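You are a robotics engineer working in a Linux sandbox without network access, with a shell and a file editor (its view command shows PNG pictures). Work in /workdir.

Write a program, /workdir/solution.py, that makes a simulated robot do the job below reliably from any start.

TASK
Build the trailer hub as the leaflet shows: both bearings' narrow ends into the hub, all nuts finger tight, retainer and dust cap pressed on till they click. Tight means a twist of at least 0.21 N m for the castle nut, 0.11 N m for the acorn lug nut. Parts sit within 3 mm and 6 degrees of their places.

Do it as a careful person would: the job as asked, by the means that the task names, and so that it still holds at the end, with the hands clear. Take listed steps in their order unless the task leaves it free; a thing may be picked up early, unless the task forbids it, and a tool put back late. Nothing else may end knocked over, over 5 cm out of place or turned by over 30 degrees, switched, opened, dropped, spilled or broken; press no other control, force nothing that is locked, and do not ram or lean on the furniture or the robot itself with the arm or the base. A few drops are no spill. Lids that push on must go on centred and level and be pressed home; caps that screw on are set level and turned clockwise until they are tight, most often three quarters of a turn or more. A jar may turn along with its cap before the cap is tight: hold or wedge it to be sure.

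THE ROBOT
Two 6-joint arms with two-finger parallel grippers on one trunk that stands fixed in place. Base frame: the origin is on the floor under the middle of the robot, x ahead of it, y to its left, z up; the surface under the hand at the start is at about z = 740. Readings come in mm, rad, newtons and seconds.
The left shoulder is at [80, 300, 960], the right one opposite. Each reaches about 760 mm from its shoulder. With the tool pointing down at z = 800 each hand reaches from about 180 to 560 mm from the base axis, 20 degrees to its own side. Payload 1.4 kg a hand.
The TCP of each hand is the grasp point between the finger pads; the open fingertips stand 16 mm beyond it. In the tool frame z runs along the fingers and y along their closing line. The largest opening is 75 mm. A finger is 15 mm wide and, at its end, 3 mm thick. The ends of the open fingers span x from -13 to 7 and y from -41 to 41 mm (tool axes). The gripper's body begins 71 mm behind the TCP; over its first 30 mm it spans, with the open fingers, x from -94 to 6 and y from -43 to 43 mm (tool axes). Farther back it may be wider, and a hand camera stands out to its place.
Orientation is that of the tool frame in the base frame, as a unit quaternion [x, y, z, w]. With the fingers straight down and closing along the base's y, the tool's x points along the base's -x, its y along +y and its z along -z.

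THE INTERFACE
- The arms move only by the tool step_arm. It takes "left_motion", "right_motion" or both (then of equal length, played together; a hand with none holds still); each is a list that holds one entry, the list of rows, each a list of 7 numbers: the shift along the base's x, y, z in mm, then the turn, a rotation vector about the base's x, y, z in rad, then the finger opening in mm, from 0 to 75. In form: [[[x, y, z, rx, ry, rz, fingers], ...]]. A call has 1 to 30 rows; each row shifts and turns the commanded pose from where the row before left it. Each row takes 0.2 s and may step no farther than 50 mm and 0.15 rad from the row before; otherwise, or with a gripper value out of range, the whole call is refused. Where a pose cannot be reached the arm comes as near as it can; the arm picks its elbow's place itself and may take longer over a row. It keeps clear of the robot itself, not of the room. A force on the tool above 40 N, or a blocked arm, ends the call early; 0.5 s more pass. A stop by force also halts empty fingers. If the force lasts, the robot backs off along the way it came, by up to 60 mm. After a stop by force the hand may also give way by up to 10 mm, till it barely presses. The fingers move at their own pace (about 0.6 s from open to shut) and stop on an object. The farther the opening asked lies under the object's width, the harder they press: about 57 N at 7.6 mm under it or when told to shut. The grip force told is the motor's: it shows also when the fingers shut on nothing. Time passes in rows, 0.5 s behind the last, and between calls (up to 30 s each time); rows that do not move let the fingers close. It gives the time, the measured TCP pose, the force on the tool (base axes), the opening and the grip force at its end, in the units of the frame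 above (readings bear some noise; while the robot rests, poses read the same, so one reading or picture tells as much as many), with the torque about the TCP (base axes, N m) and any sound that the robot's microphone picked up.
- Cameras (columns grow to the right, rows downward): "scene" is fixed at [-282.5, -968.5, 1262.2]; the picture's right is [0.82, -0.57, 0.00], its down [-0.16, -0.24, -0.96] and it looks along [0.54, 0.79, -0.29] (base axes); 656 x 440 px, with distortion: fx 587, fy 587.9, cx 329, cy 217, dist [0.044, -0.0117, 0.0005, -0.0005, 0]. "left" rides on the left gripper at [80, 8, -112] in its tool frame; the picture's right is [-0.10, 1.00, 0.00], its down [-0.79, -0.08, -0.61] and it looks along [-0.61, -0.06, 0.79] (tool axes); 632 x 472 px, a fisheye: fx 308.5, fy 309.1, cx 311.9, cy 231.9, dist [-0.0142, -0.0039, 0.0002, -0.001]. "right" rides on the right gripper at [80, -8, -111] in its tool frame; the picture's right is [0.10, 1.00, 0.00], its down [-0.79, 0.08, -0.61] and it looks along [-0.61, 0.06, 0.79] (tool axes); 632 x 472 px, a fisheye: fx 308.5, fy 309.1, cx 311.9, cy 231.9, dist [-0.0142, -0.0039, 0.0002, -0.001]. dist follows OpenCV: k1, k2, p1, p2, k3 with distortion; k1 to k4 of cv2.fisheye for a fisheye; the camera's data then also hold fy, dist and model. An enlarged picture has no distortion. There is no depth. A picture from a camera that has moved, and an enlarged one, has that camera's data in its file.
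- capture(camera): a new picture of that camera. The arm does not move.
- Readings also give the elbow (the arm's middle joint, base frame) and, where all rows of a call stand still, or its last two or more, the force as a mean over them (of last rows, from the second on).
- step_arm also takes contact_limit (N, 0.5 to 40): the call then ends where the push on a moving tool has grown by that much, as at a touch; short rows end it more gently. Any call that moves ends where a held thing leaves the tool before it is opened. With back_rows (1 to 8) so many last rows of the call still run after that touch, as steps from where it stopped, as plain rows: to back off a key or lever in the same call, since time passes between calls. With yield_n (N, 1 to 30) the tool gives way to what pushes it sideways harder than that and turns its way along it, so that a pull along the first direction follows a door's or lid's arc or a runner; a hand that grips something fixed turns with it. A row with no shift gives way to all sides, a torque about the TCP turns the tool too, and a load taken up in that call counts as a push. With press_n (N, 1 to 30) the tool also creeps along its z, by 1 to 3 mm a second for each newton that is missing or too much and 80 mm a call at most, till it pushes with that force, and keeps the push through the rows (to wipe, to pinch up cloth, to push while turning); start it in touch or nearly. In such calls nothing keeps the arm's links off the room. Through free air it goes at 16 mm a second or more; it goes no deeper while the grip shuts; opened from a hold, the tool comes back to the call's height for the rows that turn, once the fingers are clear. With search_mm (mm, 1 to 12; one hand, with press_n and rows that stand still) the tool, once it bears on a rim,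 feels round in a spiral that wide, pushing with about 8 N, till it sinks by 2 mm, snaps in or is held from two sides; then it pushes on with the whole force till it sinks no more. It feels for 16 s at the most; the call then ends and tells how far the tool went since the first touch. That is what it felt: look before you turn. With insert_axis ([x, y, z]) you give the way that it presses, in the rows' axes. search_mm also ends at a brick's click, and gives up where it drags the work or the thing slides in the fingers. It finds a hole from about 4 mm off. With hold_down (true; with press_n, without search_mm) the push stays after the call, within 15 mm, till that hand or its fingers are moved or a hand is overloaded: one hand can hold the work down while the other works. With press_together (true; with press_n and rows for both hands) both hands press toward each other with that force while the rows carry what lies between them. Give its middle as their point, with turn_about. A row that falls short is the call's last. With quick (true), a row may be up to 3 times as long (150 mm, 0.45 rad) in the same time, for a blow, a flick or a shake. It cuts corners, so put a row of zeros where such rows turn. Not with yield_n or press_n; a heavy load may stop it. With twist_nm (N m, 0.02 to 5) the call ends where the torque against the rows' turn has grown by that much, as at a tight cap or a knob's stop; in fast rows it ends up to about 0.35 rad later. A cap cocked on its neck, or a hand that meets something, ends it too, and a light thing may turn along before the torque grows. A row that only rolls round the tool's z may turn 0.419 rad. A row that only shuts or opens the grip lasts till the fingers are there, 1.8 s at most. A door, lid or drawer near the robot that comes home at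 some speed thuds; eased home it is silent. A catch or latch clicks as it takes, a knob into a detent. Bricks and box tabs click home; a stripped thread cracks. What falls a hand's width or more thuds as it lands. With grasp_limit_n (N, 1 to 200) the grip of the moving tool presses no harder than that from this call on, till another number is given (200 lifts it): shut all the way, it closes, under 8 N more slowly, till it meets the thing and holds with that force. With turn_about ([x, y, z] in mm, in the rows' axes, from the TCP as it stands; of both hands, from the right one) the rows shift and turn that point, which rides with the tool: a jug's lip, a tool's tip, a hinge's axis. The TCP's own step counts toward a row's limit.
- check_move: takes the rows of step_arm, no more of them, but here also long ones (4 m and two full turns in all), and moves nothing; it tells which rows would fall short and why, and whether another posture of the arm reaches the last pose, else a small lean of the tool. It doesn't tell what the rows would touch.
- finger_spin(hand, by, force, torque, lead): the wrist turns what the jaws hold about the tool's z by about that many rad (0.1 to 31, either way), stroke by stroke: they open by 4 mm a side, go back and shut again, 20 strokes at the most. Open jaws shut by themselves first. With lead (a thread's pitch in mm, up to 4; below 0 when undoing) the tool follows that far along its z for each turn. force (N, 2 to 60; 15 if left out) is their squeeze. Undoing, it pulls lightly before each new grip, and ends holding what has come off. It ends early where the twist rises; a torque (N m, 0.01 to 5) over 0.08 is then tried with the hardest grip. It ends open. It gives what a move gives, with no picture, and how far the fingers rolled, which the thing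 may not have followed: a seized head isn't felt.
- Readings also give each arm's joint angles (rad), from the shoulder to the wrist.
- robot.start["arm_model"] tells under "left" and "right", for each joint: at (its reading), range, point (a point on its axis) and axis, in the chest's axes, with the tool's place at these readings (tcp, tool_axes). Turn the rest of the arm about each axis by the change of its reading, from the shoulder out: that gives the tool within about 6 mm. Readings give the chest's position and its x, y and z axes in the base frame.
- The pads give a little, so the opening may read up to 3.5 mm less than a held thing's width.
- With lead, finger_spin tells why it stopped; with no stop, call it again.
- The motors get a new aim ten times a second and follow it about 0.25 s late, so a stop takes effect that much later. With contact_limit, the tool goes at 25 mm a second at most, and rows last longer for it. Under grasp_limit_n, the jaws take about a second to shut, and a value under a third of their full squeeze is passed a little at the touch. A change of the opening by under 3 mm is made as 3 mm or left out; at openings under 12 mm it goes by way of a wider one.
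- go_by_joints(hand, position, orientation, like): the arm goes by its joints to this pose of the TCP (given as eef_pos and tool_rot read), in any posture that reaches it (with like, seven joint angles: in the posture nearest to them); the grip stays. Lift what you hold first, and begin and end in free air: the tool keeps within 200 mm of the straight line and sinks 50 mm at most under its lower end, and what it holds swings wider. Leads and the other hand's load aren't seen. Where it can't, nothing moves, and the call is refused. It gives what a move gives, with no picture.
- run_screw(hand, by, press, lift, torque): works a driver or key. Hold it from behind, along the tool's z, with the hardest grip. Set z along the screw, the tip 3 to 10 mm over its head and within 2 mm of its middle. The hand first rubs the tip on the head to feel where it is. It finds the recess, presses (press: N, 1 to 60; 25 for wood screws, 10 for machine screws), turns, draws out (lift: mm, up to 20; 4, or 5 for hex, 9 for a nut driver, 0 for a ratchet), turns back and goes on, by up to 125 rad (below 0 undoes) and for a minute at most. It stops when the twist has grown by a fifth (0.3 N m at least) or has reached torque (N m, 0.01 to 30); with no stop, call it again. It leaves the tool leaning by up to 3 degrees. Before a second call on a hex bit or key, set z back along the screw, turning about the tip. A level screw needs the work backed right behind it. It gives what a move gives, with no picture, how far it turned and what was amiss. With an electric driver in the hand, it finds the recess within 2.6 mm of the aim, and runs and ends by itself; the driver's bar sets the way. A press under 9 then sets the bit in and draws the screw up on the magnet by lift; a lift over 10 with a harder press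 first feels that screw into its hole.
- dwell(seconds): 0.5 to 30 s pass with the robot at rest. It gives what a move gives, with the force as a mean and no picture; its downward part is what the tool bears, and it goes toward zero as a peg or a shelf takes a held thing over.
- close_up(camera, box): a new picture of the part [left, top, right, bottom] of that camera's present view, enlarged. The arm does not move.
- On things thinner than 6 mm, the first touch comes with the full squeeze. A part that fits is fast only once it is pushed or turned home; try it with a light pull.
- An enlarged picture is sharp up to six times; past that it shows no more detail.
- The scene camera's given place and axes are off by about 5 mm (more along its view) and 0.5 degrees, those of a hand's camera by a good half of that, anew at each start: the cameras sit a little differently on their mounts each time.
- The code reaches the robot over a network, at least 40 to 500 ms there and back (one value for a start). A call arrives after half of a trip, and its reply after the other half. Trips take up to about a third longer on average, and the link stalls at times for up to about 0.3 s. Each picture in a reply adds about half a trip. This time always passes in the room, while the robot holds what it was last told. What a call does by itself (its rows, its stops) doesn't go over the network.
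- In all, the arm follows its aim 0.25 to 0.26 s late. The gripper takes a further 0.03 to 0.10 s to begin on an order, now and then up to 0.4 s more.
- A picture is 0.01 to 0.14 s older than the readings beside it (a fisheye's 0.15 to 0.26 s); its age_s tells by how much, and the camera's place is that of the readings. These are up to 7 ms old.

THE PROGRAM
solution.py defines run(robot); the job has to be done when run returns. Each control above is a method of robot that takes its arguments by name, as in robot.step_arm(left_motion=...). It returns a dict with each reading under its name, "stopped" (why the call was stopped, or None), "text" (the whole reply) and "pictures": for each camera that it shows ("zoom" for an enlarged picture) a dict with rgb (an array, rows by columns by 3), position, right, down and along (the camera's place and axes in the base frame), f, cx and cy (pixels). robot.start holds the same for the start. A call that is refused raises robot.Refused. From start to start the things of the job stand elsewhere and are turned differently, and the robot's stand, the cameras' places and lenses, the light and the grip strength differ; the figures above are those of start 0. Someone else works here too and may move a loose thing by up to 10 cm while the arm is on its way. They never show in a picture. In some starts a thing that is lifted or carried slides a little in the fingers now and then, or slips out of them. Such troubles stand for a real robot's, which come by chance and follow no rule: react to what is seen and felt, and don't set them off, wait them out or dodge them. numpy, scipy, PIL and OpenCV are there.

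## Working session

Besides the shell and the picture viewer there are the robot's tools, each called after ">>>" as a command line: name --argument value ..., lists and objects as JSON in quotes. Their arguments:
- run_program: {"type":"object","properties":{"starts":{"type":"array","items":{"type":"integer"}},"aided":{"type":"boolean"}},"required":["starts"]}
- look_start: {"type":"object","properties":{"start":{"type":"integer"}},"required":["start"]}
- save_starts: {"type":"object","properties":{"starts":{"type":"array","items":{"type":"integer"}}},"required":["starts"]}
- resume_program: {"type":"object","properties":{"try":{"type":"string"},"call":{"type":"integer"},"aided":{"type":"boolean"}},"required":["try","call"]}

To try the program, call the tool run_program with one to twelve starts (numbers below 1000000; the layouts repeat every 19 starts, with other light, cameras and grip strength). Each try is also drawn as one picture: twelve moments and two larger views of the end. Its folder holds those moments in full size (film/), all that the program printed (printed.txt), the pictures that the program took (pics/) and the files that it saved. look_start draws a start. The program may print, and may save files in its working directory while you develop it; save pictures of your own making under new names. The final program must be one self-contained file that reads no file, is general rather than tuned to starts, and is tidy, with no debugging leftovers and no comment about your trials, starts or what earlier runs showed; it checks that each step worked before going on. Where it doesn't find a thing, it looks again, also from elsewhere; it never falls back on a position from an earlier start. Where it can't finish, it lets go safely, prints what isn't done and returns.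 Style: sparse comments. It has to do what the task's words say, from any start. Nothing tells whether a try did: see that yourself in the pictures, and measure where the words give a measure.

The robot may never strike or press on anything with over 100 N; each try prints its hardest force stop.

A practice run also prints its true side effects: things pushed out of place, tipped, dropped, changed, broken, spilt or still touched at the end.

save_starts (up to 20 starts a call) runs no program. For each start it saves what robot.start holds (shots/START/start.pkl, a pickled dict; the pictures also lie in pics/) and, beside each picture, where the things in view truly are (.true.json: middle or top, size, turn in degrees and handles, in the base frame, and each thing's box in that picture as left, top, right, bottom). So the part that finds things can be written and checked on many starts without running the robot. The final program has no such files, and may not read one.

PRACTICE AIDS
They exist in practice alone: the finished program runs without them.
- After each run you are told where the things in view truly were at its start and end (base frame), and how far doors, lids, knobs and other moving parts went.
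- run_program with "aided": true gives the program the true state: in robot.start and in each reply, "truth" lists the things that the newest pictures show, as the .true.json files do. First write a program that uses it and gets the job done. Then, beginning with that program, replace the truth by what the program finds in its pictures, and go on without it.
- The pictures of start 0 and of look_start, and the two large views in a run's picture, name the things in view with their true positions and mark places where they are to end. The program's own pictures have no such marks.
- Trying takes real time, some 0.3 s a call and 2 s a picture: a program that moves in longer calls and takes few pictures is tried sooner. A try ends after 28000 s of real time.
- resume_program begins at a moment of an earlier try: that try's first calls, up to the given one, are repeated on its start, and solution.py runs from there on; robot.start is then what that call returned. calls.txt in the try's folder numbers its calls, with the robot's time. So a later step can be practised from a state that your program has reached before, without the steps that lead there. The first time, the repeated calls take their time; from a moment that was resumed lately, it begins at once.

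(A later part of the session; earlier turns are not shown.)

```bash
cd /workdir; cat src/2_shapes.py src/3_pictures.py src/5_room.py src/6_job.py
```

```text
# ---------------------------------------------------------------- shapes

class Lathe:
    """A surface of revolution; the profile (r, z) runs with the solid on its left."""

    def __init__(self, profile, at=(0, 0), faint=(), step=2.0, solid=True):
        self.at, self.solid = np.array([*at, 0.0]), solid
        profile = np.array(profile, float)
        self.a, self.b = profile[:-1], profile[1:]
        along = unit(self.b - self.a)
        self.normal = np.c_[along[:, 1], -along[:, 0]]
        closed = np.allclose(profile[0], profile[-1])
        rings = []
        for i, (r, z) in enumerate(profile[:-1] if closed else profile):
            if r > 0:
                before = self.normal[i - 1 if i or closed else 0]
                after = self.normal[min(i, len(along) - 1)]
                count = int(np.clip(2 * np.pi * r / step, 12, 90))
                for t in np.arange(count) * 2 * np.pi / count:
                    rings.append([r, z, np.cos(t), np.sin(t), *before, *after, i not in faint])
        self.rings = np.array(rings)
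        walls = [(i, (k + 0.5) / n) for i, length in enumerate(np.linalg.norm(self.b - self.a, axis=1))
                 for n in [int(round(length / step))] for k in range(n) if abs(self.normal[i, 0]) > 0.2]
        self.wall = np.array([[*(self.a[i] + s * (self.b[i] - self.a[i])), *self.normal[i]]
                              for i, s in walls]).reshape(-1, 4)

    def edges(self, eye):
        eye = eye - self.at
        r, z, c, s, r1, z1, r2, z2, sharp = self.rings.T
        out, up = eye[0] * c + eye[1] * s - r, eye[2] - z
        front1, front2 = r1 * out + z1 * up > 0, r2 * out + z2 * up > 0
        keep = (front1 != front2) | ((sharp > 0) & front1)
        points, tangents = [np.c_[r * c, r * s, z][keep]], [np.c_[-s, c, 0 * s][keep]]
        r, z, nr, nz = self.wall.T
        cos = (r - nz / nr * (eye[2] - z)) / (np.hypot(*eye[:2]) + 1e-9)
        keep = (abs(cos) < 0.97) & (nr > 0)
        for sign in (1, -1):
            t = np.arctan2(eye[1], eye[0]) + sign * np.arccos(cos[keep])
            c, s = np.cos(t), np.sin(t)
            points.append(np.c_[(r[keep] + 0.01) * c, (r[keep] + 0.01) * s, z[keep]])
            tangents.append(np.c_[-nz[keep] * c, -nz[keep] * s, nr[keep]])
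        return np.vstack(points) + self.at, np.vstack(tangents)

    def hides(self, points, eye):
        if not self.solid:
            return np.zeros(len(points), bool)
        p, d = (points - self.at)[:, None], unit(eye - points)[:, None]
        nr, nz = self.normal.T
        level = abs(nr) < 1e-6
        gap = (self.normal * self.a).sum(1) - nz * p[..., 2]
        rate = nz * d[..., 2]
        qa = nr ** 2 * (d[..., :2] ** 2).sum(-1) - rate ** 2
        qb = nr ** 2 * (p[..., :2] * d[..., :2]).sum(-1) + gap * rate
        qc = nr ** 2 * (p[..., :2] ** 2).sum(-1) - gap ** 2
        root = qb ** 2 - qa * qc
        hidden = np.zeros(len(points), bool)
        span = self.b - self.a
        with np.errstate(all="ignore"):
            for sign in (1, -1):
                t = np.where(level, gap / rate, (sign * np.sqrt(root) - qb) / qa)
                r = np.hypot(p[..., 0] + t * d[..., 0], p[..., 1] + t * d[..., 1]) - self.a[:, 0]
                z = p[..., 2] + t * d[..., 2] - self.a[:, 1]
                s = (r * span[:, 0] + z * span[:, 1]) / (span ** 2).sum(1)
                hidden |= ((t > 0.4) & (s >= 0) & (s <= 1) & (abs(r * nr + z * nz) < 0.05)).any(1)
        return hidden


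class Block:
    """A convex solid given by its corners."""

    def __init__(self, corners, step=2.0, solid=True, drawn=True):
        corners = np.array(corners, float)
        hull = ConvexHull(corners)
        self.corners, self.solid = corners, solid
        self.planes = np.unique(hull.equations.round(5), axis=0)
        samples = []
        for i, face in enumerate(hull.simplices if drawn else []):
            for k, j in enumerate(hull.neighbors[i]):
                n1, n2 = hull.equations[i, :3], hull.equations[j, :3]
                if j > i and n1 @ n2 < 0.999:
                    a, b = corners[np.delete(face, k)]
                    n = int(np.linalg.norm(b - a) / step)
                    samples += [[*(a + (m + 0.5) / n * (b - a)), *unit(b - a), *n1, *n2] for m in range(n)]
        self.samples = np.array(samples).reshape(-1, 4, 3)

    def edges(self, eye):
        p, tangent, n1, n2 = self.samples.transpose(1, 0, 2)
        keep = (((eye - p) * n1).sum(1) > 0) | (((eye - p) * n2).sum(1) > 0)
        return p[keep], tangent[keep]

    def hides(self, points, eye, margin=-0.05):
        if not self.solid:
            return np.zeros(len(points), bool)
        height = points @ self.planes[:, :3].T + self.planes[:, 3] - margin
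        rate = (eye - points) @ self.planes[:, :3].T + 1e-9
        t = -height / rate
        return np.where(rate < 0, t, 0).max(1).clip(0) < np.where(rate > 0, t, 1).min(1).clip(None, 1)


class Squashed:
    def __init__(self, piece, scale):
        self.piece, self.scale = piece, np.array(scale)

    def edges(self, eye):
        points, tangents = self.piece.edges(eye / self.scale)
        return points * self.scale, unit(tangents * self.scale)

    def hides(self, points, eye):
        return self.piece.hides(points / self.scale, eye / self.scale)


def prism(outline, z0, z1, at=(0, 0), **kw):
    return Block([(x + at[0], y + at[1], z) for x, y in outline for z in (z0, z1)], **kw)


def polygon(radius, n, phase=0.0):
    return [(radius * np.cos(t), radius * np.sin(t)) for t in phase + np.arange(n) * 2 * np.pi / n]


def rectangle(a, b):
    return [(a, b), (-a, b), (-a, -b), (a, -b)]


def outline_of(shape, pose, eye, others=()):
    """The edge points and tangents of a shape that can be seen from eye, in the shape's frame."""
    local = pose.inv @ eye
    points, tangents = map(np.vstack, zip(*(piece.edges(local) for piece in shape)))
    for pieces, where in [(shape, pose), *others]:
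        into, seen_from = where.inv @ pose, where.inv @ eye
        for piece in pieces:
            keep = ~piece.hides(into @ points, seen_from)
            points, tangents = points[keep], tangents[keep]
    return points, tangents


SEAL = [Lathe([(20.2, 0), (25, 0), (25.05, 9.5), (22, 9.8), (20.3, 9.7), (19.3, 8.6), (19.3, 0.9), (20.2, 0)], faint=(5, 6))]
BEARING = [Lathe([(13.87, 0), (21.35, 0), (21.35, 2.1), (19.5, 2.1), (17.5, 13), (17.9, 13), (17.9, 14.6), (13.87, 14.6),
                  (12.85, 13.55), (12.85, 0.95), (13.87, 0)], faint=(3, 4, 5))]
WASHER = [Lathe([(9.9, 0), (18.5, 0), (18.55, 2.5), (18.1, 2.9), (9.9, 2.9), (9.9, 0)], faint=(2,))]
RETAINER = [Lathe([(17.5, 0), (19.85, 0), (19.85, 14), (19.42, 14.6), (9.9, 14.6), (9.9, 12.8), (17.5, 12.8), (17.5, 0)],
                  faint=(2, 5, 6))]
CAP = [Lathe([(23, 0), (24.6, 0), (24.5, 4), (27.4, 4), (27.5, 5.6), (24.5, 5.2), (24.7, 29.7), (23.6, 33.4),
              (12, 35.7), (0, 36)], faint=(2, 3, 6))]
CASTLE = [Block([(x, y, z) for radius, z in ((16.55, 0), (16.55, 11.4), (16, 12.4)) for x, y in polygon(radius, 6)], step=1.2),
          prism(polygon(11.4, 6), 12.3, 12.4, step=1.2, solid=False),
          *(Block([turn((k + 0.5) * np.pi / 3 * Z) @ [x, y, z] for x in (11.3, 13.65) for y in (-3.85, 3.85)
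                   for z in (12.4, 16.2)], step=3.7) for k in range(6))]
LUG = [Lathe([(6.7, 6), (6.7, 0.9), (7.55, 0), (10, 0), (10.5, 0.5), (10.4, 6.2), (6.7, 6)], faint=(0, 4), step=1.5),
       prism(polygon(11.05, 6), 6.6, 27.5, step=1.2),
       Lathe([(9.35, 27.6), (8.95, 29.8), (7.75, 31.8), (5.5, 33.4), (2.9, 34.4), (0, 34.7)], faint=(1, 2, 3, 4), step=1.5)]
STUDS = np.array([(x, y, 70.5) for x, y in polygon(57.15, 5)])
HUB = [Lathe([(14.6, 0), (29, 0), (29, 44.2), (72, 44.2), (72, 52.3), (28.9, 52.3), (28.9, 60.8), (28.9, 75),
              (25, 74.9), (25, 68.5), (22, 68.5), (22, 60.2), (14.6, 60.2), (14.6, 0)], faint=(0, 2, 5), step=2.5),
       *(Lathe([(6.1, 52.4), (6.1, 69.5), (5.1, 70.5), (0, 70.5)], at=stud[:2], faint=(1, 2)) for stud in STUDS)]
STAND = [prism(rectangle(60, 75), 9.9, 10, step=4), prism(rectangle(60, 75), 0, 9.9, drawn=False),
         prism(rectangle(22, 22), 10, 46, drawn=False), prism(rectangle(38.35, 38.35), 48.2, 48.4, step=4),
         Lathe([(23.1, 52), (23.1, 57.2), (19.1, 57.4), (19.1, 67.8), (12.35, 68), (12.35, 130.9), (9.35, 130.9),
                (9.35, 148.3), (8.5, 149.3), (0, 149.3)], faint=(0, 7)),
         *(Lathe([(5.1, 14.6), (0, 14.6)], at=xy, step=3) for xy in rectangle(49.3, 64.3))]
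PEGS = [(x, 85) for x in range(-100, 101, 50)]
BOARD = [prism(rectangle(130, 120), 9.9, 10, step=6), prism(rectangle(130, 120), 0, 9.9, drawn=False),
         *(Lathe([(5.6, 10), (5.6, 18), (0, 18)], at=xy, step=1.5) for xy in PEGS)]


def fingers(opening):
    tip = [(x, y, 16) for x in (-3.5, 7.3) for y in (-0.1, 2.87)]
    root = [(x, y, -4) for x in (-23, 7.3) for y in (0.2, 6.35)]
    rest = [(x, y, -70) for x in (-79, 7.3) for y in (1.5, 20)]
    return [Block([(x, side * (opening / 2 + y), z) for x, y, z in corners], step=0.8, drawn=drawn)
            for side in (1, -1) for corners, drawn in ((tip + root, True), (root + rest, False))]


# ---------------------------------------------------------------- pictures

class Picture:
    """A picture with its camera at pose (x right, y down, z along the view)."""

    def __init__(self, data, pose):
        self.rgb, self.pose = np.ascontiguousarray(data["rgb"]), pose
        self.f = np.array([data["f"], data.get("fy", data["f"])])
        self.centre = np.array([data["cx"], data["cy"]])
        self.dist = data["dist"] if data.get("model") == "fisheye" else None

    def project(self, points):
        v = self.pose.inv @ points
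        if self.dist is None:
            return self.centre + self.f * v[..., :2] / np.maximum(v[..., 2:], 1e-3)
        r = np.hypot(v[..., 0], v[..., 1]) + 1e-9
        t = np.arctan2(r, v[..., 2])
        k = self.dist
        t = np.where(t < 1.05, t * (1 + t * t * (k[0] + t * t * (k[1] + t * t * (k[2] + t * t * k[3])))), 9)
        return self.centre + self.f * v[..., :2] * (t / r)[..., None]

    def sample(self, points, grain):
        """The colours at an array of points about grain mm apart, and where they are known."""
        uv = self.project(points).astype(np.float32)
        shrink = grain * self.f[0] / np.linalg.norm(points[len(points) // 2, points.shape[1] // 2] - self.pose.p)
        rgb = cv2.GaussianBlur(self.rgb, (0, 0), 0.45 * shrink) if shrink > 1.3 else self.rgb
        known = ((uv > 1) & (uv < np.array(rgb.shape[1::-1]) - 2)).all(-1)
        return cv2.remap(rgb, uv, None, cv2.INTER_LINEAR, borderMode=cv2.BORDER_REPLICATE), known


class Patch:
    """The part of a picture round a point, seen squarely, at grain mm a pixel."""

    def __init__(self, picture, point, half, grain, gain=1.0):
        eye = picture.pose.p
        self.pose = Pose(eye, swing(picture.pose.axis, point - eye) @ picture.pose.R)
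        distance = np.linalg.norm(point - eye)
        self.grain, self.f, self.half = grain, distance / grain, int(half / grain)
        u, v = np.meshgrid(*2 * [np.arange(-self.half, self.half + 1) * grain])
        self.rgb, self.known = picture.sample(self.pose @ np.dstack([u, v, 0 * u + distance]), grain)
        tone = cv2.GaussianBlur(np.log(self.rgb.astype(np.float32) + 20), (0, 0), 0.8)
        gx, gy = (cv2.Sobel(tone, -1, i, 1 - i, scale=1 / 8) for i in (1, 0))
        self.tensor = np.dstack([(a * b).sum(2) for a, b in ((gx, gx), (gx, gy), (gy, gy))])
        self.tensor *= self.known[..., None] * np.float32(gain ** 2)

    def project(self, points, tangents):
        v, t = self.pose.inv @ points, tangents @ self.pose.R
        xy = v[:, :2] / v[:, 2:]
        along = unit(t[:, :2] - xy * t[:, 2:])
        return self.half + self.f * xy, np.c_[-along[:, 1], along[:, 0]], v

    def covers(self, uv):
        i = np.clip(uv.round().astype(int), 0, 2 * self.half)
        return self.known[i[:, 1], i[:, 0]] & (abs(uv - self.half).max(1) < self.half - 1)

    @staticmethod
    def across(tensor, nx, ny):
        xx, xy, yy = np.moveaxis(tensor, -1, 0)
        energy = xx * nx * nx + 2 * xy * nx * ny + yy * ny * ny
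        return np.sqrt(np.maximum(energy - 4 * (xx + yy - energy), 0))

    def profiles(self, uv, normal, offsets):
        at = (uv[:, None] + normal[:, None] * offsets[:, None]).astype(np.float32)
        return self.across(cv2.remap(self.tensor, at, None, cv2.INTER_LINEAR), normal[:, :1], normal[:, 1:])

    def responses(self):
        if not hasattr(self, "maps"):
            t = np.arange(12) * np.pi / 12
            self.maps = np.array([cv2.GaussianBlur(edginess(self.across(self.tensor, np.cos(a), np.sin(a)), 0.05),
                                                   (0, 0), 0.8) for a in t], np.float32)
        return self.maps


def edginess(strength, half=0.03):
    return strength ** 2 / (strength ** 2 + half ** 2)


def search(patch, shape, pose, reach, others=(), count=1, samples=150):
    """Slide a shape across the patch by up to reach mm; gives the best (score, pose) pairs."""
    points, tangents = outline_of(shape, pose, patch.pose.p, others)
    if len(points) < 12:
        return []
    pick = np.linspace(0, len(points) - 1, min(samples, len(points))).astype(int)
    uv, normal, _ = patch.project(pose @ points[pick], tangents[pick] @ pose.R.T)
    n = max(1, int(reach / patch.grain))
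    bins = np.round(np.arctan2(normal[:, 1], normal[:, 0]) / np.pi * 12).astype(int) % 12
    maps, total = patch.responses(), np.zeros((2 * n + 1, 2 * n + 1), np.float32)
    for (u, v), b in zip(uv.round().astype(int).tolist(), bins):
        u0, v0 = max(0, n - u), max(0, n - v)
        part = maps[b, max(0, v - n):max(0, v + n + 1), max(0, u - n):max(0, u + n + 1)]
        total[v0:v0 + part.shape[0], u0:u0 + part.shape[1]] += part
    peaks = np.argwhere(total == cv2.dilate(total, np.ones((5, 5))))
    peaks = peaks[np.argsort(-total[tuple(peaks.T)])[:count]]
    scale = (patch.pose.inv @ pose.p)[2] / patch.f
    return [(total[v, u] / len(pick), pose.shifted(patch.pose.R @ [u - n, v - n, 0] * scale)) for v, u in peaks]


def refine(patch, shape, pose, prior, slack, others=(), reaches=(5, 4, 3, 2, 2)):
    """Pull a shape's edges onto those of the patch, held to prior within slack (mm, rad)."""
    stiff = np.repeat(1 / np.array(slack, float) ** 2, 3)
    points, tangents = outline_of(shape, pose, patch.pose.p, others)
    if len(points) < 12:
        return pose
    for reach in reaches:
        uv, normal, v = patch.project(pose @ points, tangents @ pose.R.T)
        offsets = np.arange(-reach - 1, reach + 1.1, 0.5)
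        g = patch.profiles(uv, normal, offsets)
        left, mid, right = g[:, :-2], g[:, 1:-1], g[:, 2:]
        shift = offsets[1:-1] + 0.25 * (left - right) / np.minimum(left - 2 * mid + right, -1e-9)
        worth = edginess(mid) * ((mid > left) & (mid >= right))
        shift = np.where(worth > 0, shift, 99)
        push = patch.f / v[:, 2:] * np.c_[normal, -(normal * v[:, :2]).sum(1) / v[:, 2]] @ patch.pose.R.T
        J = np.c_[push, np.cross(points @ pose.R.T, push)]
        off = np.r_[pose.p - prior.p, rotvec(pose.R @ prior.R.T)]
        step = np.zeros(6)
        for width in (0.7 * reach, 0.5 * reach, 0.4 * reach):
            w = worth * np.exp(-0.5 * ((shift - (J @ step)[:, None]) / width) ** 2)
            w /= (w.sum(1, keepdims=True) + 0.15) * (2 * width) ** 2
            step = np.linalg.solve(J.T * w.sum(1) @ J + np.diag(stiff), J.T @ (w * shift).sum(1) - stiff * off)
        pose = Pose(pose.p + step[:3], turn(step[3:]) @ pose.R)
    return pose


def match(patch, shape, pose, others=()):
    """The share of a shape's visible edges that lie on edges of the patch, and their number."""
    points, tangents = outline_of(shape, pose, patch.pose.p, others)
    uv, normal, _ = patch.project(pose @ points, tangents @ pose.R.T)
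    inside = patch.covers(uv)
    if inside.sum() < 12:
        return 0.0, 0
    g = patch.profiles(uv[inside], normal[inside], np.arange(-2, 2.1, 0.5))
    peak = g[:, 2:-2].max(1)
    return float((edginess(peak) * (peak >= g.max(1) * 0.97)).mean()), int(inside.sum())


def locate(picture, kind, guesses, reach, slack, others=(), tries=3):
    """The pose near one of the guesses at which a kind of thing best fits the picture, and how well."""
    middle = kind.middle * Z
    coarse = Patch(picture, guesses[0] @ middle, kind.span + reach + 4, 2.4 * kind.grain, kind.gain)
    hits = [(score, pose, guess) for guess in guesses
            for score, pose in search(coarse, kind.shape, guess, reach, others, count=2)]
    best, fine = (None, 0.0), None
    for _, pose, guess in sorted(hits, key=lambda hit: -hit[0])[:tries]:
        prior = Pose(pose.p, guess.R)
        pose = refine(coarse, kind.shape, pose, prior, slack, others, (4, 3, 2, 2))
        if fine is None or np.linalg.norm(pose.p - anchor) > 4:
            fine, anchor = Patch(picture, pose @ middle, kind.span + 8, kind.grain, kind.gain), pose.p
        pose = refine(fine, kind.shape, pose, prior, slack, others, (4, 3, 2))
        score = match(fine, kind.shape, pose, others)[0]
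        if score > best[1]:
            best = pose, score
            shown = fine  #dev
    if best[0] is not None: trace(kind.name, shown, [(kind.shape, best[0], others)], best[1])  #dev
    return best


# ---------------------------------------------------------------- things and free room

class Kind:
    def __init__(self, name, shape, radius, height, width=None, pinch=6.0, sides=0, grain=0.25, gain=1.0, weight=0.0):
        self.name, self.shape, self.radius, self.height = name, shape, radius, height
        self.width, self.pinch, self.sides, self.grain, self.gain = width or 2 * radius, pinch, sides, grain, gain
        self.middle, self.span, self.weight = height / 2, math.hypot(radius, height / 2), weight

    def spins(self, pose):
        """The poses that look different when the thing is turned about its axis."""
        return [pose @ Pose(R=about(2, a)) for a in (np.arange(6) * np.pi / 3 / self.sides if self.sides else [0.0])]

    def nearest(self, pose, like):
        """Of the poses that look the same, the one most like another."""
        if not self.sides:
            return Pose(pose.p, swing(like.axis, pose.axis) @ like.R)
        return max((pose @ Pose(R=about(2, 2 * np.pi * k / self.sides)) for k in range(self.sides)),
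                   key=lambda same: same.R[:, 0] @ like.R[:, 0])

    def posed(self, centre, axis, spin=0.0):
        """The pose with this middle and axis; unspun, its y is level."""
        R = about(2, bearing_of(axis)) @ about(1, angle(axis, Z)) @ about(2, spin)
        return Pose(centre - self.middle * R[:, 2], R)

    def rise(self, axis):
        """How high the middle lies over the lowest point."""
        return self.middle * abs(axis[2]) + min(self.radius, self.width / 2 + 0.3) * math.hypot(*axis[:2])


def upended(shape, height):
    return [Lathe(np.vstack([piece.a, piece.b[-1:]])[::-1] * [1, -1] + [0, height], faint=(5, 6, 7))
            for piece in shape]


seal = Kind("grease seal", SEAL, 25, 9.6)
inner = Kind("inner bearing", BEARING, 21.4, 14.6)
outer = Kind("outer bearing", upended(BEARING, 14.6), 21.4, 14.6, pinch=14.5)
hub = Kind("hub", HUB, 72, 75, width=57.8, pinch=63, sides=5, grain=0.45, weight=7)
washer = Kind("washer", WASHER, 18.5, 2.9, pinch=3)
castle = Kind("castle nut", CASTLE, 16.5, 16.2, width=28.6, pinch=8, sides=6, grain=0.2)
retainer = Kind("retainer", RETAINER, 19.9, 14.6, pinch=10)
cap = Kind("dust cap", CAP, 27.5, 36, width=49, pinch=20)
lug = Kind("lug nut", LUG, 11, 34.7, width=19.1, pinch=20, sides=6, grain=0.2, gain=1.8)
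stand = Kind("stand", STAND, 96, 149.3, sides=2, grain=0.5)
board = Kind("board", BOARD, 177, 18, sides=1, grain=1.0)


class Thing:
    def __init__(self, kind, pose):
        self.kind, self.pose, self.evidence = kind, pose, 999.0

    @property
    def centre(self):
        return self.pose @ (self.kind.middle * Z)

    def solids(self):
        kind, axis, p, yaw = self.kind, self.pose.axis, self.pose.p, bearing_of(self.pose.R[:, 0])
        if kind is stand:
            return [solid(p, 0, 10, (60, 75), yaw), solid(p, 0, 52, (24, 24), yaw), solid(p + 44 * Z, 0, 7, (39, 39), yaw),
                    solid(p, 23.2, 58), solid(p, 19.1, 68), solid(p, 12.5, 131), solid(p, 9.4, 149.3),
                    *(solid(self.pose @ [x, y, 0], 6, 15) for x, y in rectangle(49.3, 64.3))]
        if kind is board:
            return [solid(p, 0, 10, (130, 120), yaw), solid(self.pose @ [85, 10, 0], 0, 18, (5, 13), yaw),
                    *(solid(self.pose @ [x, y, 0], 6, 18) for x, y in PEGS)]
        if kind is hub and axis[2] > 0.97:
            return [solid(p, 29, 75), solid(p + 44 * Z, 72, 9), *(solid(top - 18 * Z, 6.5, 18) for top in self.pose @ STUDS)]
        level, rise = math.hypot(*axis[:2]), kind.rise(axis)
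        if level > 0.8:
            return [solid(self.centre - rise * Z, 0, 2 * rise, (kind.middle, kind.radius), bearing_of(axis))]
        radius = kind.width / 2 if kind is cap and self.pose.p[2] > TABLE + 100 else kind.radius
        return [solid(self.centre - rise * Z, radius + kind.middle * level / 2, 2 * rise)]


def solid(foot, radius, height, half=(0, 0), yaw=0.0):
    """An upright box with rounded corners."""
    return [*foot[:2], math.cos(yaw), math.sin(yaw), *half, radius, foot[2], foot[2] + height]


def gaps(balls, solids):
    """The least room between each set of balls (x, y, z, radius) and the solids or the table."""
    x, y, z, radius = np.moveaxis(balls[..., None].astype(np.float32), -2, 0)
    cx, cy, c, s, a, b, r, z0, z1 = np.array(solids, np.float32).T
    u, v = abs((x - cx) * c + (y - cy) * s) - a, abs((y - cy) * c - (x - cx) * s) - b
    out = np.hypot(u.clip(0), v.clip(0)) + np.maximum(u, v).clip(None, 0) - r
    over = np.maximum(z0 - z, z - z1)
    distance = np.hypot(out.clip(0), over.clip(0)) + np.maximum(out, over).clip(None, 0)
    return (distance - radius).min((-1, -2))


def gripper_balls(side, opening):
    rows = ((14.8, -5.5, 3, 1.5), (8, -10, 3, 2.2), (0, -16, 4, 2.9), (-12, -25, 4, 4.5), (-27, -37, 4, 6.5),
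            (-45, -58, 4, 8.5), (-62, -84, 5, 10))
    return np.array([(x, way * (opening / 2 + r), z, r) for z, back, n, r in rows
                     for x in np.linspace(back, 7.3 - r, n) for way in (1, -1)]
                    + [(x, y, -70, 9) for x in np.linspace(-85, -2, 6) for y in np.linspace(-34, 34, 7)]
                    + [(-44, 0, -112, 34), (-44, 0, -166, 42), (80, 8 * side, -111, 19)]
                    + [(x, 4 * side, -111, 8) for x in (5, 25, 45)])


def part_balls(kind, hold):
    rings = [(29, 0), (29, 30), (72, 48), (50, 48)] if kind is hub else [(kind.radius, 0), (kind.radius, kind.height)]
    points = [(x, y, z) for radius, z in rings for x, y in polygon(radius, 14 if kind is hub else 8)]
    return np.c_[hold @ (points + [(0, 0, 0)]), np.zeros(len(points) + 1)]


def arm_balls(hand, postures, tool):
    chain = frames(hand.side, np.atleast_2d(postures))
    (elbow, _), (wrist, _), (p, R) = chain[2], chain[3], chain[-1]
    forearm = elbow[:, None] + np.linspace(0, 1, 6)[:, None] * (wrist - elbow)[:, None]
    points = np.concatenate([p[:, None] + tool[:, :3] @ R.transpose(0, 2, 1), forearm], 1)
    return np.dstack([points + hand.shift, np.tile(np.r_[tool[:, 3], [45] * 6], (len(points), 1))])


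def sweep(corners, step=0.05):
    """Postures along straight joint moves from corner to corner."""
    return np.vstack([np.linspace(a, b, int(abs((b - a) * [2, 2, 2, 1, 1, 1]).max() / step) + 2)[1:]
                      for a, b in zip(corners, corners[1:])])


# ---------------------------------------------------------------- the workplace

FLANGE = TABLE + 109.8


class Bench:
    """What is known of the table, and the moves that go by it."""

    def __init__(self, robot):
        self.left, self.right = self.hands = Hand(robot, "left"), Hand(robot, "right")
        self.things, self.mounted, self.sightings = [], [], []
        self.stand = self.board = self.hub = self.started = self.mat = None
        self.debug = []  #dev
        self.fixtures = [solid([0, 0, 0], 0, TABLE, (2000, 2000)), solid([0, 0, 0], 0, 860, (174, 440)),
                         solid([0, 0, 0], 70, 1600), solid([60, 300, 0], 75, 1060), solid([60, -300, 0], 75, 1060)]
        self.unknown = [solid([500, 150, 0], 0, 900, (300, 560)), solid([760, 150, 0], 0, 1010, (90, 700))]
        self.random, self.setbacks = np.random.default_rng(0), 0
        import devtools; devtools.D.clock = lambda: max(h.reply['time_s'] for h in self.hands)  #dev

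    def solids(self, hand, skip=(), planning=True):
        """What a hand has to keep clear of; in a plan, the other arm has made way."""
        other = self.right if hand is self.left else self.left
        bulk = np.array([(0, 0, -10, 50), (-44, 0, -85, 75), (-44, 0, -166, 45), (70, 0, -111, 30)])
        balls = arm_balls(other, PARKED if planning else other.q, bulk)[0]
        things = [t for t in (*self.things, *self.mounted, self.stand, self.board, None if planning else self.started)
                  if t and t not in skip and t is not hand.held]
        return (self.fixtures + self.unknown + [s for thing in things for s in thing.solids()]
                + [solid(ball[:3] - ball[3] * Z, ball[3], 2 * ball[3]) for ball in balls])

    def room(self, hand, postures, opening=None, skip=(), laden=True, planning=True):
        tool = gripper_balls(hand.side, max(hand.opening, hand.width) if opening is None else opening)
        if laden and hand.held:
            tool = np.vstack([tool, part_balls(hand.held.kind, hand.hold)])
        balls, solids = arm_balls(hand, postures, tool), np.array(self.solids(hand, skip, planning))
        low, high = (balls[..., :3] - balls[..., 3:]).min((0, 1)), (balls[..., :3] + balls[..., 3:]).max((0, 1))
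        size = (np.hypot(solids[:, 4], solids[:, 5]) + solids[:, 6] + 40)[:, None]
        near = ((solids[:, :2] + size > low[:2]) & (solids[:, :2] - size < high[:2])).all(1) & (solids[:, 8] > low[2] - 40)
        near[0] = True
        return gaps(balls, solids[near]).clip(None, 40)

    def travel(self, hand, goal):
        """Go to a pose by a way that keeps well clear of everything."""
        hand.local = np.zeros(6)
        start, end = hand.q, hand.inverse(goal)
        ends = self.room(hand, [start, end], planning=False) - 2
        best = None
        for attempt in range(600):
            corners = [start, *(self.detour(hand, *way, attempt).clip(*EASY) for way in ((start, end), (end, start))), end]
            path = sweep(corners if attempt else [start, end])
            if (best is None or len(path) < len(best)) and ease(path).min() > min(0, ease(start), ease(end)) - 0.01:
                tips, slope = frames(hand.side, path)[-1][0] + hand.shift, 0.2 / (1 + attempt / 150)
                need = np.minimum(*(min(e, 12) + slope * np.linalg.norm(tips - p, axis=1)
                                    for e, p in zip(ends, (hand.pose.p, goal.p)))).clip(None, 10 + 100 * slope)
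                if (self.room(hand, path, planning=False) >= need).all():
                    best, last = path, min(attempt * 2, attempt + 10, 599) if best is None else last
            if best is not None and attempt >= last:
                log('  travel', hand.name, goal.p, 'attempts', attempt, 'n', len(best))  #dev
                hand.anchor()
                stride = 1 if hand.held and hand.held.kind is hub else 2
                return hand.follow(best[::-stride][::-1])
        raise Trouble("no free way")

    def detour(self, hand, q, other, boldness):
        """A posture to pass on leaving one for another: raised, or drawn back along the tool."""
        chance, size = self.random, min(1 + boldness / 20, 6)
        if boldness % 2:
            lift = [0, -0.15, -0.1, 0.25, 0, 0] * chance.uniform(0, size, 6) + chance.normal(0, min(boldness / 500, 0.3), 6)
            return q + chance.uniform(0, 0.35) * (other - q) + lift
        pose = hand.forward(q)
        way = chance.uniform() * Z - chance.uniform() * pose.axis + chance.normal(0, size / 12, 3)
        return hand.inverse(pose.shifted(unit(way) * chance.uniform(10, 30) * size))

    def make_way(self, hand):
        """Draw the other arm back and to its side."""
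        other = self.right if hand is self.left else self.left
        parked = other.forward(PARKED)
        if np.linalg.norm(other.pose.p - parked.p) > 40:
            self.travel(other, parked)

    def ground(self, point, rib=True):
        """The height of the table, the board, its rib, the stand's plate or the hub's flange under a point."""
        if self.hub and point[2] > FLANGE - 10 and np.linalg.norm((point - self.hub.pose.p)[:2]) < hub.radius:
            return FLANGE
        for thing, middle, half, height in ((rib and self.board, (85, 10), (9, 13), 18), (self.board, 0, (130, 120), 10),
                                            (self.stand, 0, (60, 75), 10)):
            if thing and (abs((thing.pose.inv @ point)[:2] - middle) < half).all():
                return TABLE + height
        return TABLE

    def uneven(self, point, radius):
        """Whether a thing at a point may lean on an edge, a peg or a screw."""
        bumps = [thing.pose @ [x, y, 0] for thing, places in ((self.board, PEGS), (self.stand, rectangle(49.3, 64.3))) if thing
                 for x, y in places]
        return (any(self.ground(point + [x, y, 0]) != self.ground(point) for x, y in polygon(radius + 5, 16))
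                or any(np.linalg.norm((bump - point)[:2]) < radius + 9 for bump in bumps))
```

```bash
cd /workdir; cat src/6b_survey.py
```

```text
# ---------------------------------------------------------------- looking round

GRID = np.dstack(np.meshgrid(np.arange(170, 800, 2.0), np.arange(-420, 700, 2.0), [TABLE + 8], indexing="ij"))
LOOKOUTS = [(330, -260), (570, -240), (450, -120), (330, -20), (570, 60), (330, 230), (570, 400), (330, 500)]
PARTS = [seal, inner, outer, hub, washer, castle, retainer, cap] + 5 * [lug]


def plan_view(hand, picture):
    """The table as seen from straight above, and where the picture shows it past the fingers."""
    rgb, known = picture.sample(GRID, 2)
    ray = (GRID - picture.pose.p) @ picture.pose.R @ hand.mount.R.T
    return rgb, known & (ray[..., 0] > -0.53 * ray[..., 2])


def disc(size):
    return cv2.getStructuringElement(cv2.MORPH_ELLIPSE, (size, size))


def grown(mask, size):
    return cv2.dilate(mask.astype(np.uint8), disc(size)) > 0


def shrunk(mask, size):
    return ~grown(~mask, size)


def opened(mask, size):
    return grown(shrunk(mask, size), size)


def blobs(mask, least):
    count, labels, stats, _ = cv2.connectedComponentsWithStats(mask.astype(np.uint8))
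    return [labels == k for k in sorted(range(1, count), key=lambda k: -stats[k, 4]) if stats[k, 4] >= least]


def hull_of(cells):
    corners = cv2.convexHull(np.clip(cells, -5000, 5000).round().astype(np.int32)[:, ::-1])
    return cv2.fillConvexPoly(np.zeros(GRID.shape[:2], np.uint8), corners, 1) > 0


def cell_of(points):
    return (points - GRID[0, 0])[..., :2] / 2


def on_ray(eye, points, height):
    return eye + (points - eye) * ((height - eye[2]) / np.minimum(points[..., 2:] - eye[2], -1))


def shadow(solids, eye):
    """The cells of the plan view that solids cover as seen from eye."""
    mask = np.zeros(GRID.shape[:2], bool)
    for x, y, c, s, a, b, r, *heights in solids:
        rim = [(u + a * np.sign(u), v + b * np.sign(v)) for u, v in polygon(r + 0.01, 12, 0.1)]
        points = np.array([(x + c * u - s * v, y + s * u + c * v, z) for u, v in rim for z in heights])
        mask |= hull_of(cell_of(on_ray(eye, points, TABLE + 8)))
    return mask


def hues(rgb):
    """How much redder than blue, and how much greener than either."""
    r, g, b = np.moveaxis(np.log(rgb + 8.0), -1, 0)
    return r - b, g - np.maximum(r, b)


def green_plate(rgb, known):
    """About where the stand's plate lies, going by its near edge."""
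    green = opened(known & (hues(rgb)[1] > 0.08) & (GRID[..., 1] > -200) & (GRID[..., 0] < 680), 5)
    for blob in blobs(grown(green, 21), 900):
        x, y, _ = GRID[blob & green].T
        return np.array([x.min() + 60, (y.min() + y.max()) / 2, TABLE])


def share_in_view(picture, thing):
    uv = picture.project(thing.pose @ outline_of(thing.kind.shape, thing.pose, picture.pose.p)[0])
    return ((uv > 0) & (uv < picture.rgb.shape[1::-1])).all(1).mean()


def axes_at(tilts, count):
    return [about(2, 2 * np.pi * k / count) @ about(1, tilt * DEGREE) @ Z
            for tilt in tilts for k in range(count if tilt % 180 else 1)]


def ways_to_lie(kind, oddness):
    """The axes and spins of a part that lies plainly (0), leans on an edge (1) or has tumbled (2)."""
    if kind is lug:
        return [(axis, np.pi / 6 * (abs(axis[2]) < 0.9)) for axis in axes_at(([92], [0, 68, 114], [180, 45])[oddness], 24)]
    tumbled = [] if kind is outer else [90] if kind in (seal, inner, washer) else [90, 180]
    axes = axes_at(([0], [14, 29], tumbled)[oddness], (1, 8, 16)[oddness])
    return [(axis, spin * DEGREE) for axis in axes for spin in ((0, 15, 30, 45) if kind is castle else (0,))]


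def evidence(patch, shape, pose, others):
    """By how many mm a shape's edges that show in the patch outweigh those that do not."""
    points, tangents = outline_of(shape, pose, patch.pose.p, others)
    if len(points) < 12:
        return -99.0
    uv, normal, _ = patch.project(pose @ points, tangents @ pose.R.T)
    g = patch.profiles(uv, normal, np.arange(-2, 2.1, 0.5))
    peak = g[:, 2:-2].max(1)
    apart = (uv[:, None] - uv) * patch.grain
    crowd = np.exp(-(apart ** 2).sum(2) / 18 - (apart * normal[:, None]).sum(2) ** 2 / 0.7).sum(1) / 7.5
    return float(((edginess(peak) * (peak >= 0.97 * g.max(1)) - 0.33) / crowd * patch.covers(uv)).sum())


class Survey(Bench):
    def viewpoint(self, hand, point, distance, slant, heading):
        """The tool pose that shows a point from a distance, slant away from the vertical."""
        R = tool_axes(heading, slant - 13 * DEGREE)
        return Pose(point - distance * tool_axes(heading, slant)[:, 2] - R @ hand.mount.p, R)

    def usable(self, hand, pose):
        q = hand.inverse(pose)
        return ease(q) > 0.03 and self.room(hand, q)[0] > 25

    def overlook(self, hand, point, distance=400, aside=0.0, slant=0):
        """Bring the camera over a point, about as asked, and take in the whole view."""
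        self.make_way(hand)
        point = np.array([*point[:2], TABLE + 10])
        ahead = bearing_of(point - shoulder(hand.side))
        views = itertools.product(range(220, 700, 40), range(12, 64, 6), np.arange(-5, 6) * 0.3)
        for far, tilt, turned in sorted(views, key=lambda v: abs(v[0] - distance) / 5 + abs(v[1] - slant) + 18 * abs(v[2] - aside)):
            pose = self.viewpoint(hand, point, far, tilt * DEGREE, ahead + turned)
            if self.usable(hand, pose):
                hand.opening = 75.0
                self.travel(hand, pose)
                return hand.look()
        raise Trouble("no view of the table")

    def hand_for(self, point):
        return self.left if point[1] > -10 else self.right

    @staticmethod
    def screens(hand):
        """What hides a part of the view: the fingers and what they hold."""
        return [(fingers(hand.width), hand.pose)] + ([(hand.held.kind.shape, hand.part)] if hand.held else [])

    def tall(self, point, skip=None):
        """The things that may hide a point."""
        return [t for t in (self.stand, *self.mounted, *self.things) if t is not skip and np.linalg.norm(t.centre - point) < 260
                and (t.kind.height > 40 or (t.kind is cap and t in self.mounted))]

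    @staticmethod
    def fix_camera(hand, pictures):
        """Find where the camera truly sits from the fingertips, which stay put while the table passes."""
        rgb = np.median([picture.rgb for picture in pictures], 0).astype(np.uint8)
        kind = Kind("fingers", fingers(75), 45, 10, grain=0.3)
        guesses = [Pose(unit(hand.mount.p) * depth) for depth in np.arange(-14, 14.1, 2)]
        pose, score = locate(Picture({**hand.lens, "rgb": rgb}, hand.mount), kind, guesses, 10, (5, 0.002), tries=5)
        log('camera', hand.name, pose.p, score)  #dev
        hand.mount = pose.inv @ hand.mount

    def sight_landmark(self, hand, read, picture, thing, reach):
        """Look for the stand or the board in a picture, and note how it lay to the tool."""
        tool, ray = picture.pose @ hand.mount.inv, unit(thing.centre - picture.pose.p)
        guesses = [thing.pose.shifted(0.75 * depth * ray).turned(about(2, a))
                   for depth in np.arange(-reach, reach + 1, 8) for a in ((0, -0.06, 0.06) if reach > 20 else (0,))]
        pose, score = locate(picture, thing.kind, guesses, reach, (8, 0.04), [(fingers(75), tool)])
        log('  seen', thing.kind.name, hand.name, pose and pose.p - thing.pose.p, score)  #dev
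        if score > 0.45:
            self.sightings.append((hand, read, thing, tool.inv @ pose))
            self.calibrate(hand)
        return score > 0.45

    def calibrate(self, hand):
        """Fit an arm's joint offsets to its sightings; the left arm's also fix the places of what it saw."""
        sightings = [sighting[1:] for sighting in self.sightings if sighting[0] is hand]
        loose = [thing for thing in (self.stand, self.board) if thing and hand is self.left]
        start = np.concatenate([np.zeros(9), *([*t.pose.p[:2], bearing_of(t.pose.R[:, 0])] for t in loose)])
        doubt = np.array([0.006] * 3 + [0.05] * 3 + [3] * 3 + [100] * 3 * len(loose))

        def apply(x):
            # However the wrist is askew, the readings place the fingertips well near the home posture.
            hand.offsets, hand.shift = x[:6], x[6:9] + forward(hand.side, HOME).p - forward(hand.side, HOME + x[:6]).p
            for thing, (px, py, yaw) in zip(loose, x[9:].reshape(-1, 3)):
                thing.pose = Pose([px, py, TABLE], about(2, yaw))

        def misfit(x):
            apply(x)
            parts = [(x - start) / doubt]
            for read, thing, seen in sightings:
                pose, middle = hand.forward(read + x[:6]) @ seen, thing.kind.middle * Z
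                blur = np.linalg.norm(seen.p - hand.mount.p) / 200
                parts += [(pose @ middle - thing.centre) / blur, rotvec(pose.R @ thing.pose.R.T) / blur / 0.004]
            return np.concatenate(parts)

        fit = least_squares(misfit, start, loss="soft_l1", x_scale=[0.01] * 6 + [3] * 3 + [3, 3, 0.01] * len(loose))
        apply(fit.x)
        log('calibrate', hand.name, np.degrees(fit.x[:6]), fit.x[6:], 'rms', np.sqrt((fit.fun[len(start):].reshape(-1, 6) ** 2).mean(0)))  #dev

    def find_stand(self, hand):
        points = [self.stand.pose.p if self.stand else (480, 200), (440, 80), (470, 330), (560, 200), (370, 200)] * 3
        for _ in range(15):
            point = points.pop(0)
            plate = green_plate(*plan_view(hand, self.overlook(hand, point)))
            if plate is not None and np.linalg.norm(plate[:2] - point[:2]) > 70:
                points.insert(0, plate)
            elif plate is not None:
                if hand is self.left:
                    self.stand = Thing(stand, Pose(plate))
                if self.sight_landmark(hand, hand.read, hand.look((plate + 70 * Z, 165)), self.stand, 64):
                    return
        raise Trouble("cannot find the stand")

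    def study_stand(self, hand, count):
        """Look at the stand from postures as unlike as can be."""
        chance, seen = self.random, [hand.q]
        for _ in range(count):
            poses = (self.viewpoint(hand, self.stand.centre, chance.uniform(230, 330 if hand is self.left else 600),
                                    chance.uniform(18, 60) * DEGREE, chance.uniform(-1.8, 1.8)) for _ in range(300))
            poses = list(itertools.islice((pose for pose in poses if self.usable(hand, pose)), 20))
            with contextlib.suppress(Trouble):
                self.travel(hand, max(poses, default=hand.pose, key=lambda pose: min(
                    np.linalg.norm((hand.inverse(pose) - q) * [1, 2, 2, 1, 1, 0.4]) for q in seen)))
                picture = hand.look((self.stand.centre, 135))
                if self.sight_landmark(hand, hand.read, picture, self.stand, 32 if len(seen) < 3 else 16):
                    seen.append(hand.q)

    def get_bearings(self):
        """Find the stand, the board and the table's edges, and how the arms and their cameras truly sit."""
        views = []
        for point in LOOKOUTS:
            hand = self.hand_for(point)
            picture = self.overlook(hand, point)
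            views.append((hand, hand.read, picture))
        for hand, count in ((self.left, 6), (self.right, 2)):
            self.fix_camera(hand, [picture for who, _, picture in views if who is hand])
            self.find_stand(hand)
            self.study_stand(hand, count)
        lookouts = views[:]
        self.find_board(views)
        for (hand, read, picture), thing in itertools.product(lookouts, filter(None, (self.board, self.stand))):
            picture.pose = hand.forward(read + hand.offsets) @ hand.mount
            if share_in_view(picture, thing) > 0.6 and np.linalg.norm(thing.centre - picture.pose.p) < 560:
                self.sight_landmark(hand, read, picture, thing, 24)
        self.chart(*self.mosaic(views))

    def mosaic(self, views):
        """How much warmer in colour than the mat each cell is, by the steepest view of it, and which were seen."""
        warmth, steepest = np.zeros(GRID.shape[:2]), np.full(GRID.shape[:2], 0.45)
        for hand, read, picture in views:
            picture.pose = hand.forward(read + hand.offsets) @ hand.mount
            rgb, known = plan_view(hand, picture)
            steep = known * -unit(GRID - picture.pose.p)[..., 2]
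            warm = hues(rgb)[0]
            warmth = np.where(steep > steepest, warm - np.percentile(warm[known], 15), warmth)
            steepest = np.maximum(steepest, steep)
        return warmth, steepest > 0.45

    def find_board(self, views):
        wood = opened(self.mosaic(views)[0] > 0.62, 25)
        for blob in blobs(wood, 5000)[:1]:
            (x, y), _, yaw = cv2.minAreaRect(GRID[blob][:, :2].astype(np.float32))
            self.board = Thing(board, Pose([x, y, TABLE], about(2, ((yaw + 45) % 90 - 135) * DEGREE)))
            for hand in self.hands:
                for point in (self.board.centre, self.board.centre + 30 * X):
                    picture = self.overlook(hand, point, 440, self.random.uniform(-0.5, 0.5))
                    views.append((hand, hand.read, picture))
                    self.sight_landmark(hand, hand.read, picture, self.board, 32)

    def chart(self, warmth, known):
        """Mark out the mat and the leaflet, and see where the hub lies."""
        mat = opened(known & (warmth < 0.2), 9)
        self.mat = hull_of(np.argwhere(np.any(blobs(mat, 3000), 0)))
        overhead = np.array([400, 0, 1e5])
        grey = known & ~mat & ~shadow([s for t in (self.stand, self.board) if t for s in t.solids()], overhead)
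        depth = cv2.distanceTransform((grey & self.mat).astype(np.uint8), cv2.DIST_L2, 5) * (GRID[..., 0] < 660)
        peaks = np.argwhere((depth == cv2.dilate(depth, disc(61))) & (depth > 15))
        for i, j in sorted(peaks, key=lambda peak: peak[0] / 10 - depth[tuple(peak)])[:4]:
            if self.find_hub(GRID[i, j]):
                grey &= np.linalg.norm((GRID - self.things[-1].centre)[..., :2], axis=-1) > 100
                break
        self.unknown = []
        for blob in blobs(opened(grey & grown(self.mat, 41) & (GRID[..., 0] > 560) & (abs(GRID[..., 1] - 170) < 480), 31), 2000)[:1]:
            front = np.array([GRID[column.argmax(), j] for j, column in enumerate(blob.T) if column.any()])
            lines = [(about(2, a), front @ about(2, a)) for a in np.arange(-25, 26) * DEGREE]
            R, local = max(lines, key=lambda line: (line[1][:, 0] < np.percentile(line[1][:, 0], 10) + 6).sum())
            foot = local[local[:, 0] < np.percentile(local[:, 0], 10) + 14]
            x, y, half = np.median(foot[:, 0]) - 5, (foot[0, 1] + foot[-1, 1]) / 2, 445 - min(np.ptp(foot[:, 1]), 420) / 2
            self.unknown = [solid(R @ [x + 100 + 14 * k, y, TABLE], 0, 40 * k + 40, (100 - 14 * k, half), bearing_of(R[:, 0]))
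                            for k in range(7)]
            log('leaflet', R @ [x + 100, y, 0], bearing_of(R[:, 0]) / DEGREE, half)  #dev

    def find_hub(self, point):
        hand = self.hand_for(point)
        try:
            picture = self.overlook(hand, point)
        except Trouble:
            return False
        guesses = hub.spins(Pose([*point[:2], self.ground(point)]))
        pose, score = locate(picture, hub, guesses, 70, (8, 0.06), self.screens(hand))
        if score > 0.3:
            picture = hand.look((pose @ (45 * Z), 110))
            pose, score = locate(picture, hub, hub.spins(pose), 10, (6, 0.06), self.screens(hand))
        log('hub?', point, pose and pose.p, score)  #dev
        if score > 0.5:
            self.things.append(self.grounded(Thing(hub, pose), picture.pose.p))
        return score > 0.5

    def grounded(self, thing, eye):
        """Slide a thing along its line of sight till it rests on what is under it."""
        centre, axis = thing.centre, thing.pose.axis
        for level in (Z, -Z):
            if angle(axis, level) < (5 if self.uneven(centre, thing.kind.span) else 12) * DEGREE:
                thing.pose, axis = thing.pose.turned(swing(axis, level), centre), level
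        downhill = unit(axis * [1, 1, 0]) * np.sign(axis[2])
        if thing.kind is lug:
            downhill *= -14 * (abs(axis[2]) > 0.15)
        else:
            downhill *= 0.8 * thing.kind.radius * (abs(axis[2]) > 0.6)
        height = self.ground(centre + downhill) + thing.kind.rise(axis)
        if abs(height - centre[2]) < 16:
            thing.pose = thing.pose.shifted(on_ray(eye, centre, height) - centre)
        return thing

    def oddities(self, hand, picture, passed):
        """The cells in good view whose colour is not that of the mat, the board, the plate or a known thing."""
        rgb, known = plan_view(hand, picture)
        eye, (warmth, green) = picture.pose.p, hues(rgb)
        plate, wood = (shadow(t.solids()[:1] if t else [], eye) for t in (self.stand, self.board))
        hidden = shadow(self.stand.solids()[1:] + self.unknown + [s for t in self.things + self.mounted for s in t.solids()], eye)
        known &= shrunk(self.mat, 13) & ~grown(hidden, 7) & (unit(GRID - eye)[..., 2] < -0.62) & ~passed
        bare = known & ~plate & ~wood
        if bare.sum() < 200:
            return known & False
        warmth -= np.median(warmth[bare])
        plain = (((warmth < 0.16) & ~shrunk(plate | wood, 9)) | ((green > 0.03) & grown(plate, 9))
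                 | ((warmth > 0.56) & (warmth < 1.2) & grown(wood, 9)))
        rim = grown(plate | wood, 9) & ~shrunk(plate | wood, 9)
        return known & (opened(~plain, 5) | (opened(~plain, 3) & ~rim) | ((green > 0.08) & ~grown(plate, 9)))

    def identify(self, hand, picture, spot, kinds):
        """The part, of some kinds, that a picture shows near a spot of the plan view, and the evidence for it."""
        eye, floor, fits = picture.pose.p, self.ground(spot), [(0.0, None)]
        others = self.screens(hand) + [(t.kind.shape, t.pose) for t in self.tall(spot)]
        patches = {gain: [Patch(picture, spot, 52, grain, gain) for grain in (0.7, 0.3)] for gain in {k.gain for k in kinds}}

        def attempt(kind, guesses, reach, count, doubt):
            coarse, fine = patches[kind.gain]
            hits = [hit for guess in guesses for hit in search(coarse, kind.shape, guess, reach, others[:1])]
            for _, prior in sorted(hits, key=lambda hit: -hit[0])[:count]:
                pose = refine(coarse, kind.shape, prior, prior, (3, 0.1), others, (4, 3, 2, 2))
                pose = refine(fine, kind.shape, pose, prior, (3, 0.1), others, (4, 3, 2))
                fits.append((evidence(fine, kind.shape, pose, others) - doubt, Thing(kind, pose)))
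                self.debug.append((round(fits[-1][0]), kind.name, oddness))  #dev
            return max(fits, key=lambda fit: fit[0])

        for oddness, enough in enumerate((70, 45, 35)):
            for kind in kinds:
                guesses = [kind.posed(on_ray(eye, spot, floor + kind.rise(axis) - 4 * (oddness == 1)), axis, spin)
                           for axis, spin in ways_to_lie(kind, oddness)]
                weight, thing = attempt(kind, guesses, 20, 6 if kind is lug else 3, 6 * (oddness > 0))
            if weight > enough and (oddness or not self.uneven(thing.centre, thing.kind.span)):
                break
        if thing and thing.kind is lug:
            heading = bearing_of(thing.pose.axis)
            guesses = [lug.posed(thing.centre, about(2, heading + a) @ [1, 0, -0.04], spin)
                       for a in (-0.15, 0, 0.15, 3, 3.14, 3.3) for spin in (np.pi / 6, 0)]
            weight, thing = attempt(lug, guesses, 8, 8, 0)
        if thing: trace(thing.kind.name, patches[thing.kind.gain][1], [(thing.kind.shape, thing.pose, others)], weight)  #dev
        return weight, thing

    def lacking(self, known=None):
        """The kinds of part that are not among some things, or all that are known; a bearing may lie either way up."""
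        count = collections.Counter(inner if kind is outer else kind for kind in PARTS)
        count.subtract(inner if t.kind is outer else t.kind for t in (self.things + self.mounted if known is None else known))
        return [kind for kind in dict.fromkeys(PARTS) if count[inner if kind is outer else kind] > 0]

    def take_fix(self, hand, picture):
        """Make the hand's reckoning agree with the nearest landmark in a whole view."""
        for thing in sorted(filter(None, (self.board, self.hub or self.stand)), key=lambda t: np.linalg.norm(t.centre - picture.pose.p)):
            if share_in_view(picture, thing) > 0.55:
                pose, score = locate(picture, thing.kind, [thing.pose], 24, (5, 0.015), self.screens(hand), tries=2)
                if score > 0.5:
                    hand.register(pose @ (thing.kind.middle * Z), thing.centre)
                    log('  fix', thing.kind.name, pose @ (thing.kind.middle * Z) - thing.centre, score)  #dev
                    picture.pose = hand.eye
                    return

    def scan(self, hand, picture):
        """Name whatever unknown things a whole view shows."""
        self.take_fix(hand, picture)
        passed, kinds = np.zeros(GRID.shape[:2], bool), [kind for kind in self.lacking(self.mounted) if kind is not hub]
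        for _ in range(14):
            found = blobs(shrunk(grown(self.oddities(hand, picture, passed), 9), 9), 40)
            if not found or not self.lacking():
                return
            cells = GRID[found[0]]
            far = cells[np.linalg.norm(cells - cells.mean(0), axis=1).argmax()]
            spot = cells[np.linalg.norm(cells - far, axis=1) < 68].mean(0)
            weight, thing = self.identify(hand, hand.look((spot, 60)), spot, kinds)
            sure = thing and weight > (55 if thing.kind not in self.lacking() else 30 if thing.kind is lug else 45)
            if sure:
                thing.evidence = weight
                self.note(self.grounded(thing, picture.pose.p))
            passed |= np.linalg.norm(GRID - spot, axis=-1) < (8 if sure else 26)

    def scan_flange(self, hand):
        """Look for what may have fallen on the hub's flange."""
        picture = hand.look((np.array([*self.hub.pose.p[:2], FLANGE]), 105))
        for x, y in polygon(50, 11):
            if self.lacking():
                weight, thing = self.identify(hand, picture, np.array([x, y, 0]) + [*self.hub.pose.p[:2], FLANGE + 8], self.lacking())
                if weight > 45 and all(np.linalg.norm(t.centre - thing.centre) > 19 for t in self.mounted):
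                    thing.evidence = weight
                    self.note(self.grounded(thing, picture.pose.p))

    def note(self, thing):
        """Keep a thing in mind, unless there is better evidence for its spot; it may have been moved there."""
        log('found', thing.kind.name, thing.centre, 'tilt', angle(thing.pose.axis, Z) / DEGREE, thing.evidence)  #dev
        rivals = [t for t in self.things if np.linalg.norm(thing.centre - t.centre) < 0.35 * (thing.kind.width + t.kind.width)]
        if all(thing.evidence > t.evidence for t in rivals):
            single = thing.kind not in (inner, outer, lug)
            self.things = [t for t in self.things if t not in rivals and not (single and t.kind is thing.kind)] + [thing]

    def survey(self, first=()):
        """Look over the table, from ever other sides, till every part is accounted for."""
        chance = self.random
        views = [(point, 330, aside, 0) for point in first for aside in (0, -0.9, 0.9)] + [(point, 400, 0, 0) for point in LOOKOUTS]
        for _ in range(2):
            views += [(self.stand.centre + [30, 0, 0], 320, aside, 30) for aside in (-1.5, 1.5, 0)]
            views += [(point + chance.uniform(-60, 60, 2), 350, chance.uniform(-1.2, 1.2), 25) for point in np.array(LOOKOUTS)]
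        for point, distance, aside, slant in views:
            if not self.lacking():
                break
            hand = self.hand_for(point)
            with contextlib.suppress(Trouble):
                if hub in self.lacking():
                    self.find_hub(np.array([*point[:2], TABLE]))
                self.scan(hand, self.overlook(hand, point, distance, aside, slant))
                if self.hub and self.lacking() and slant == 30:
                    self.scan_flange(hand)
```

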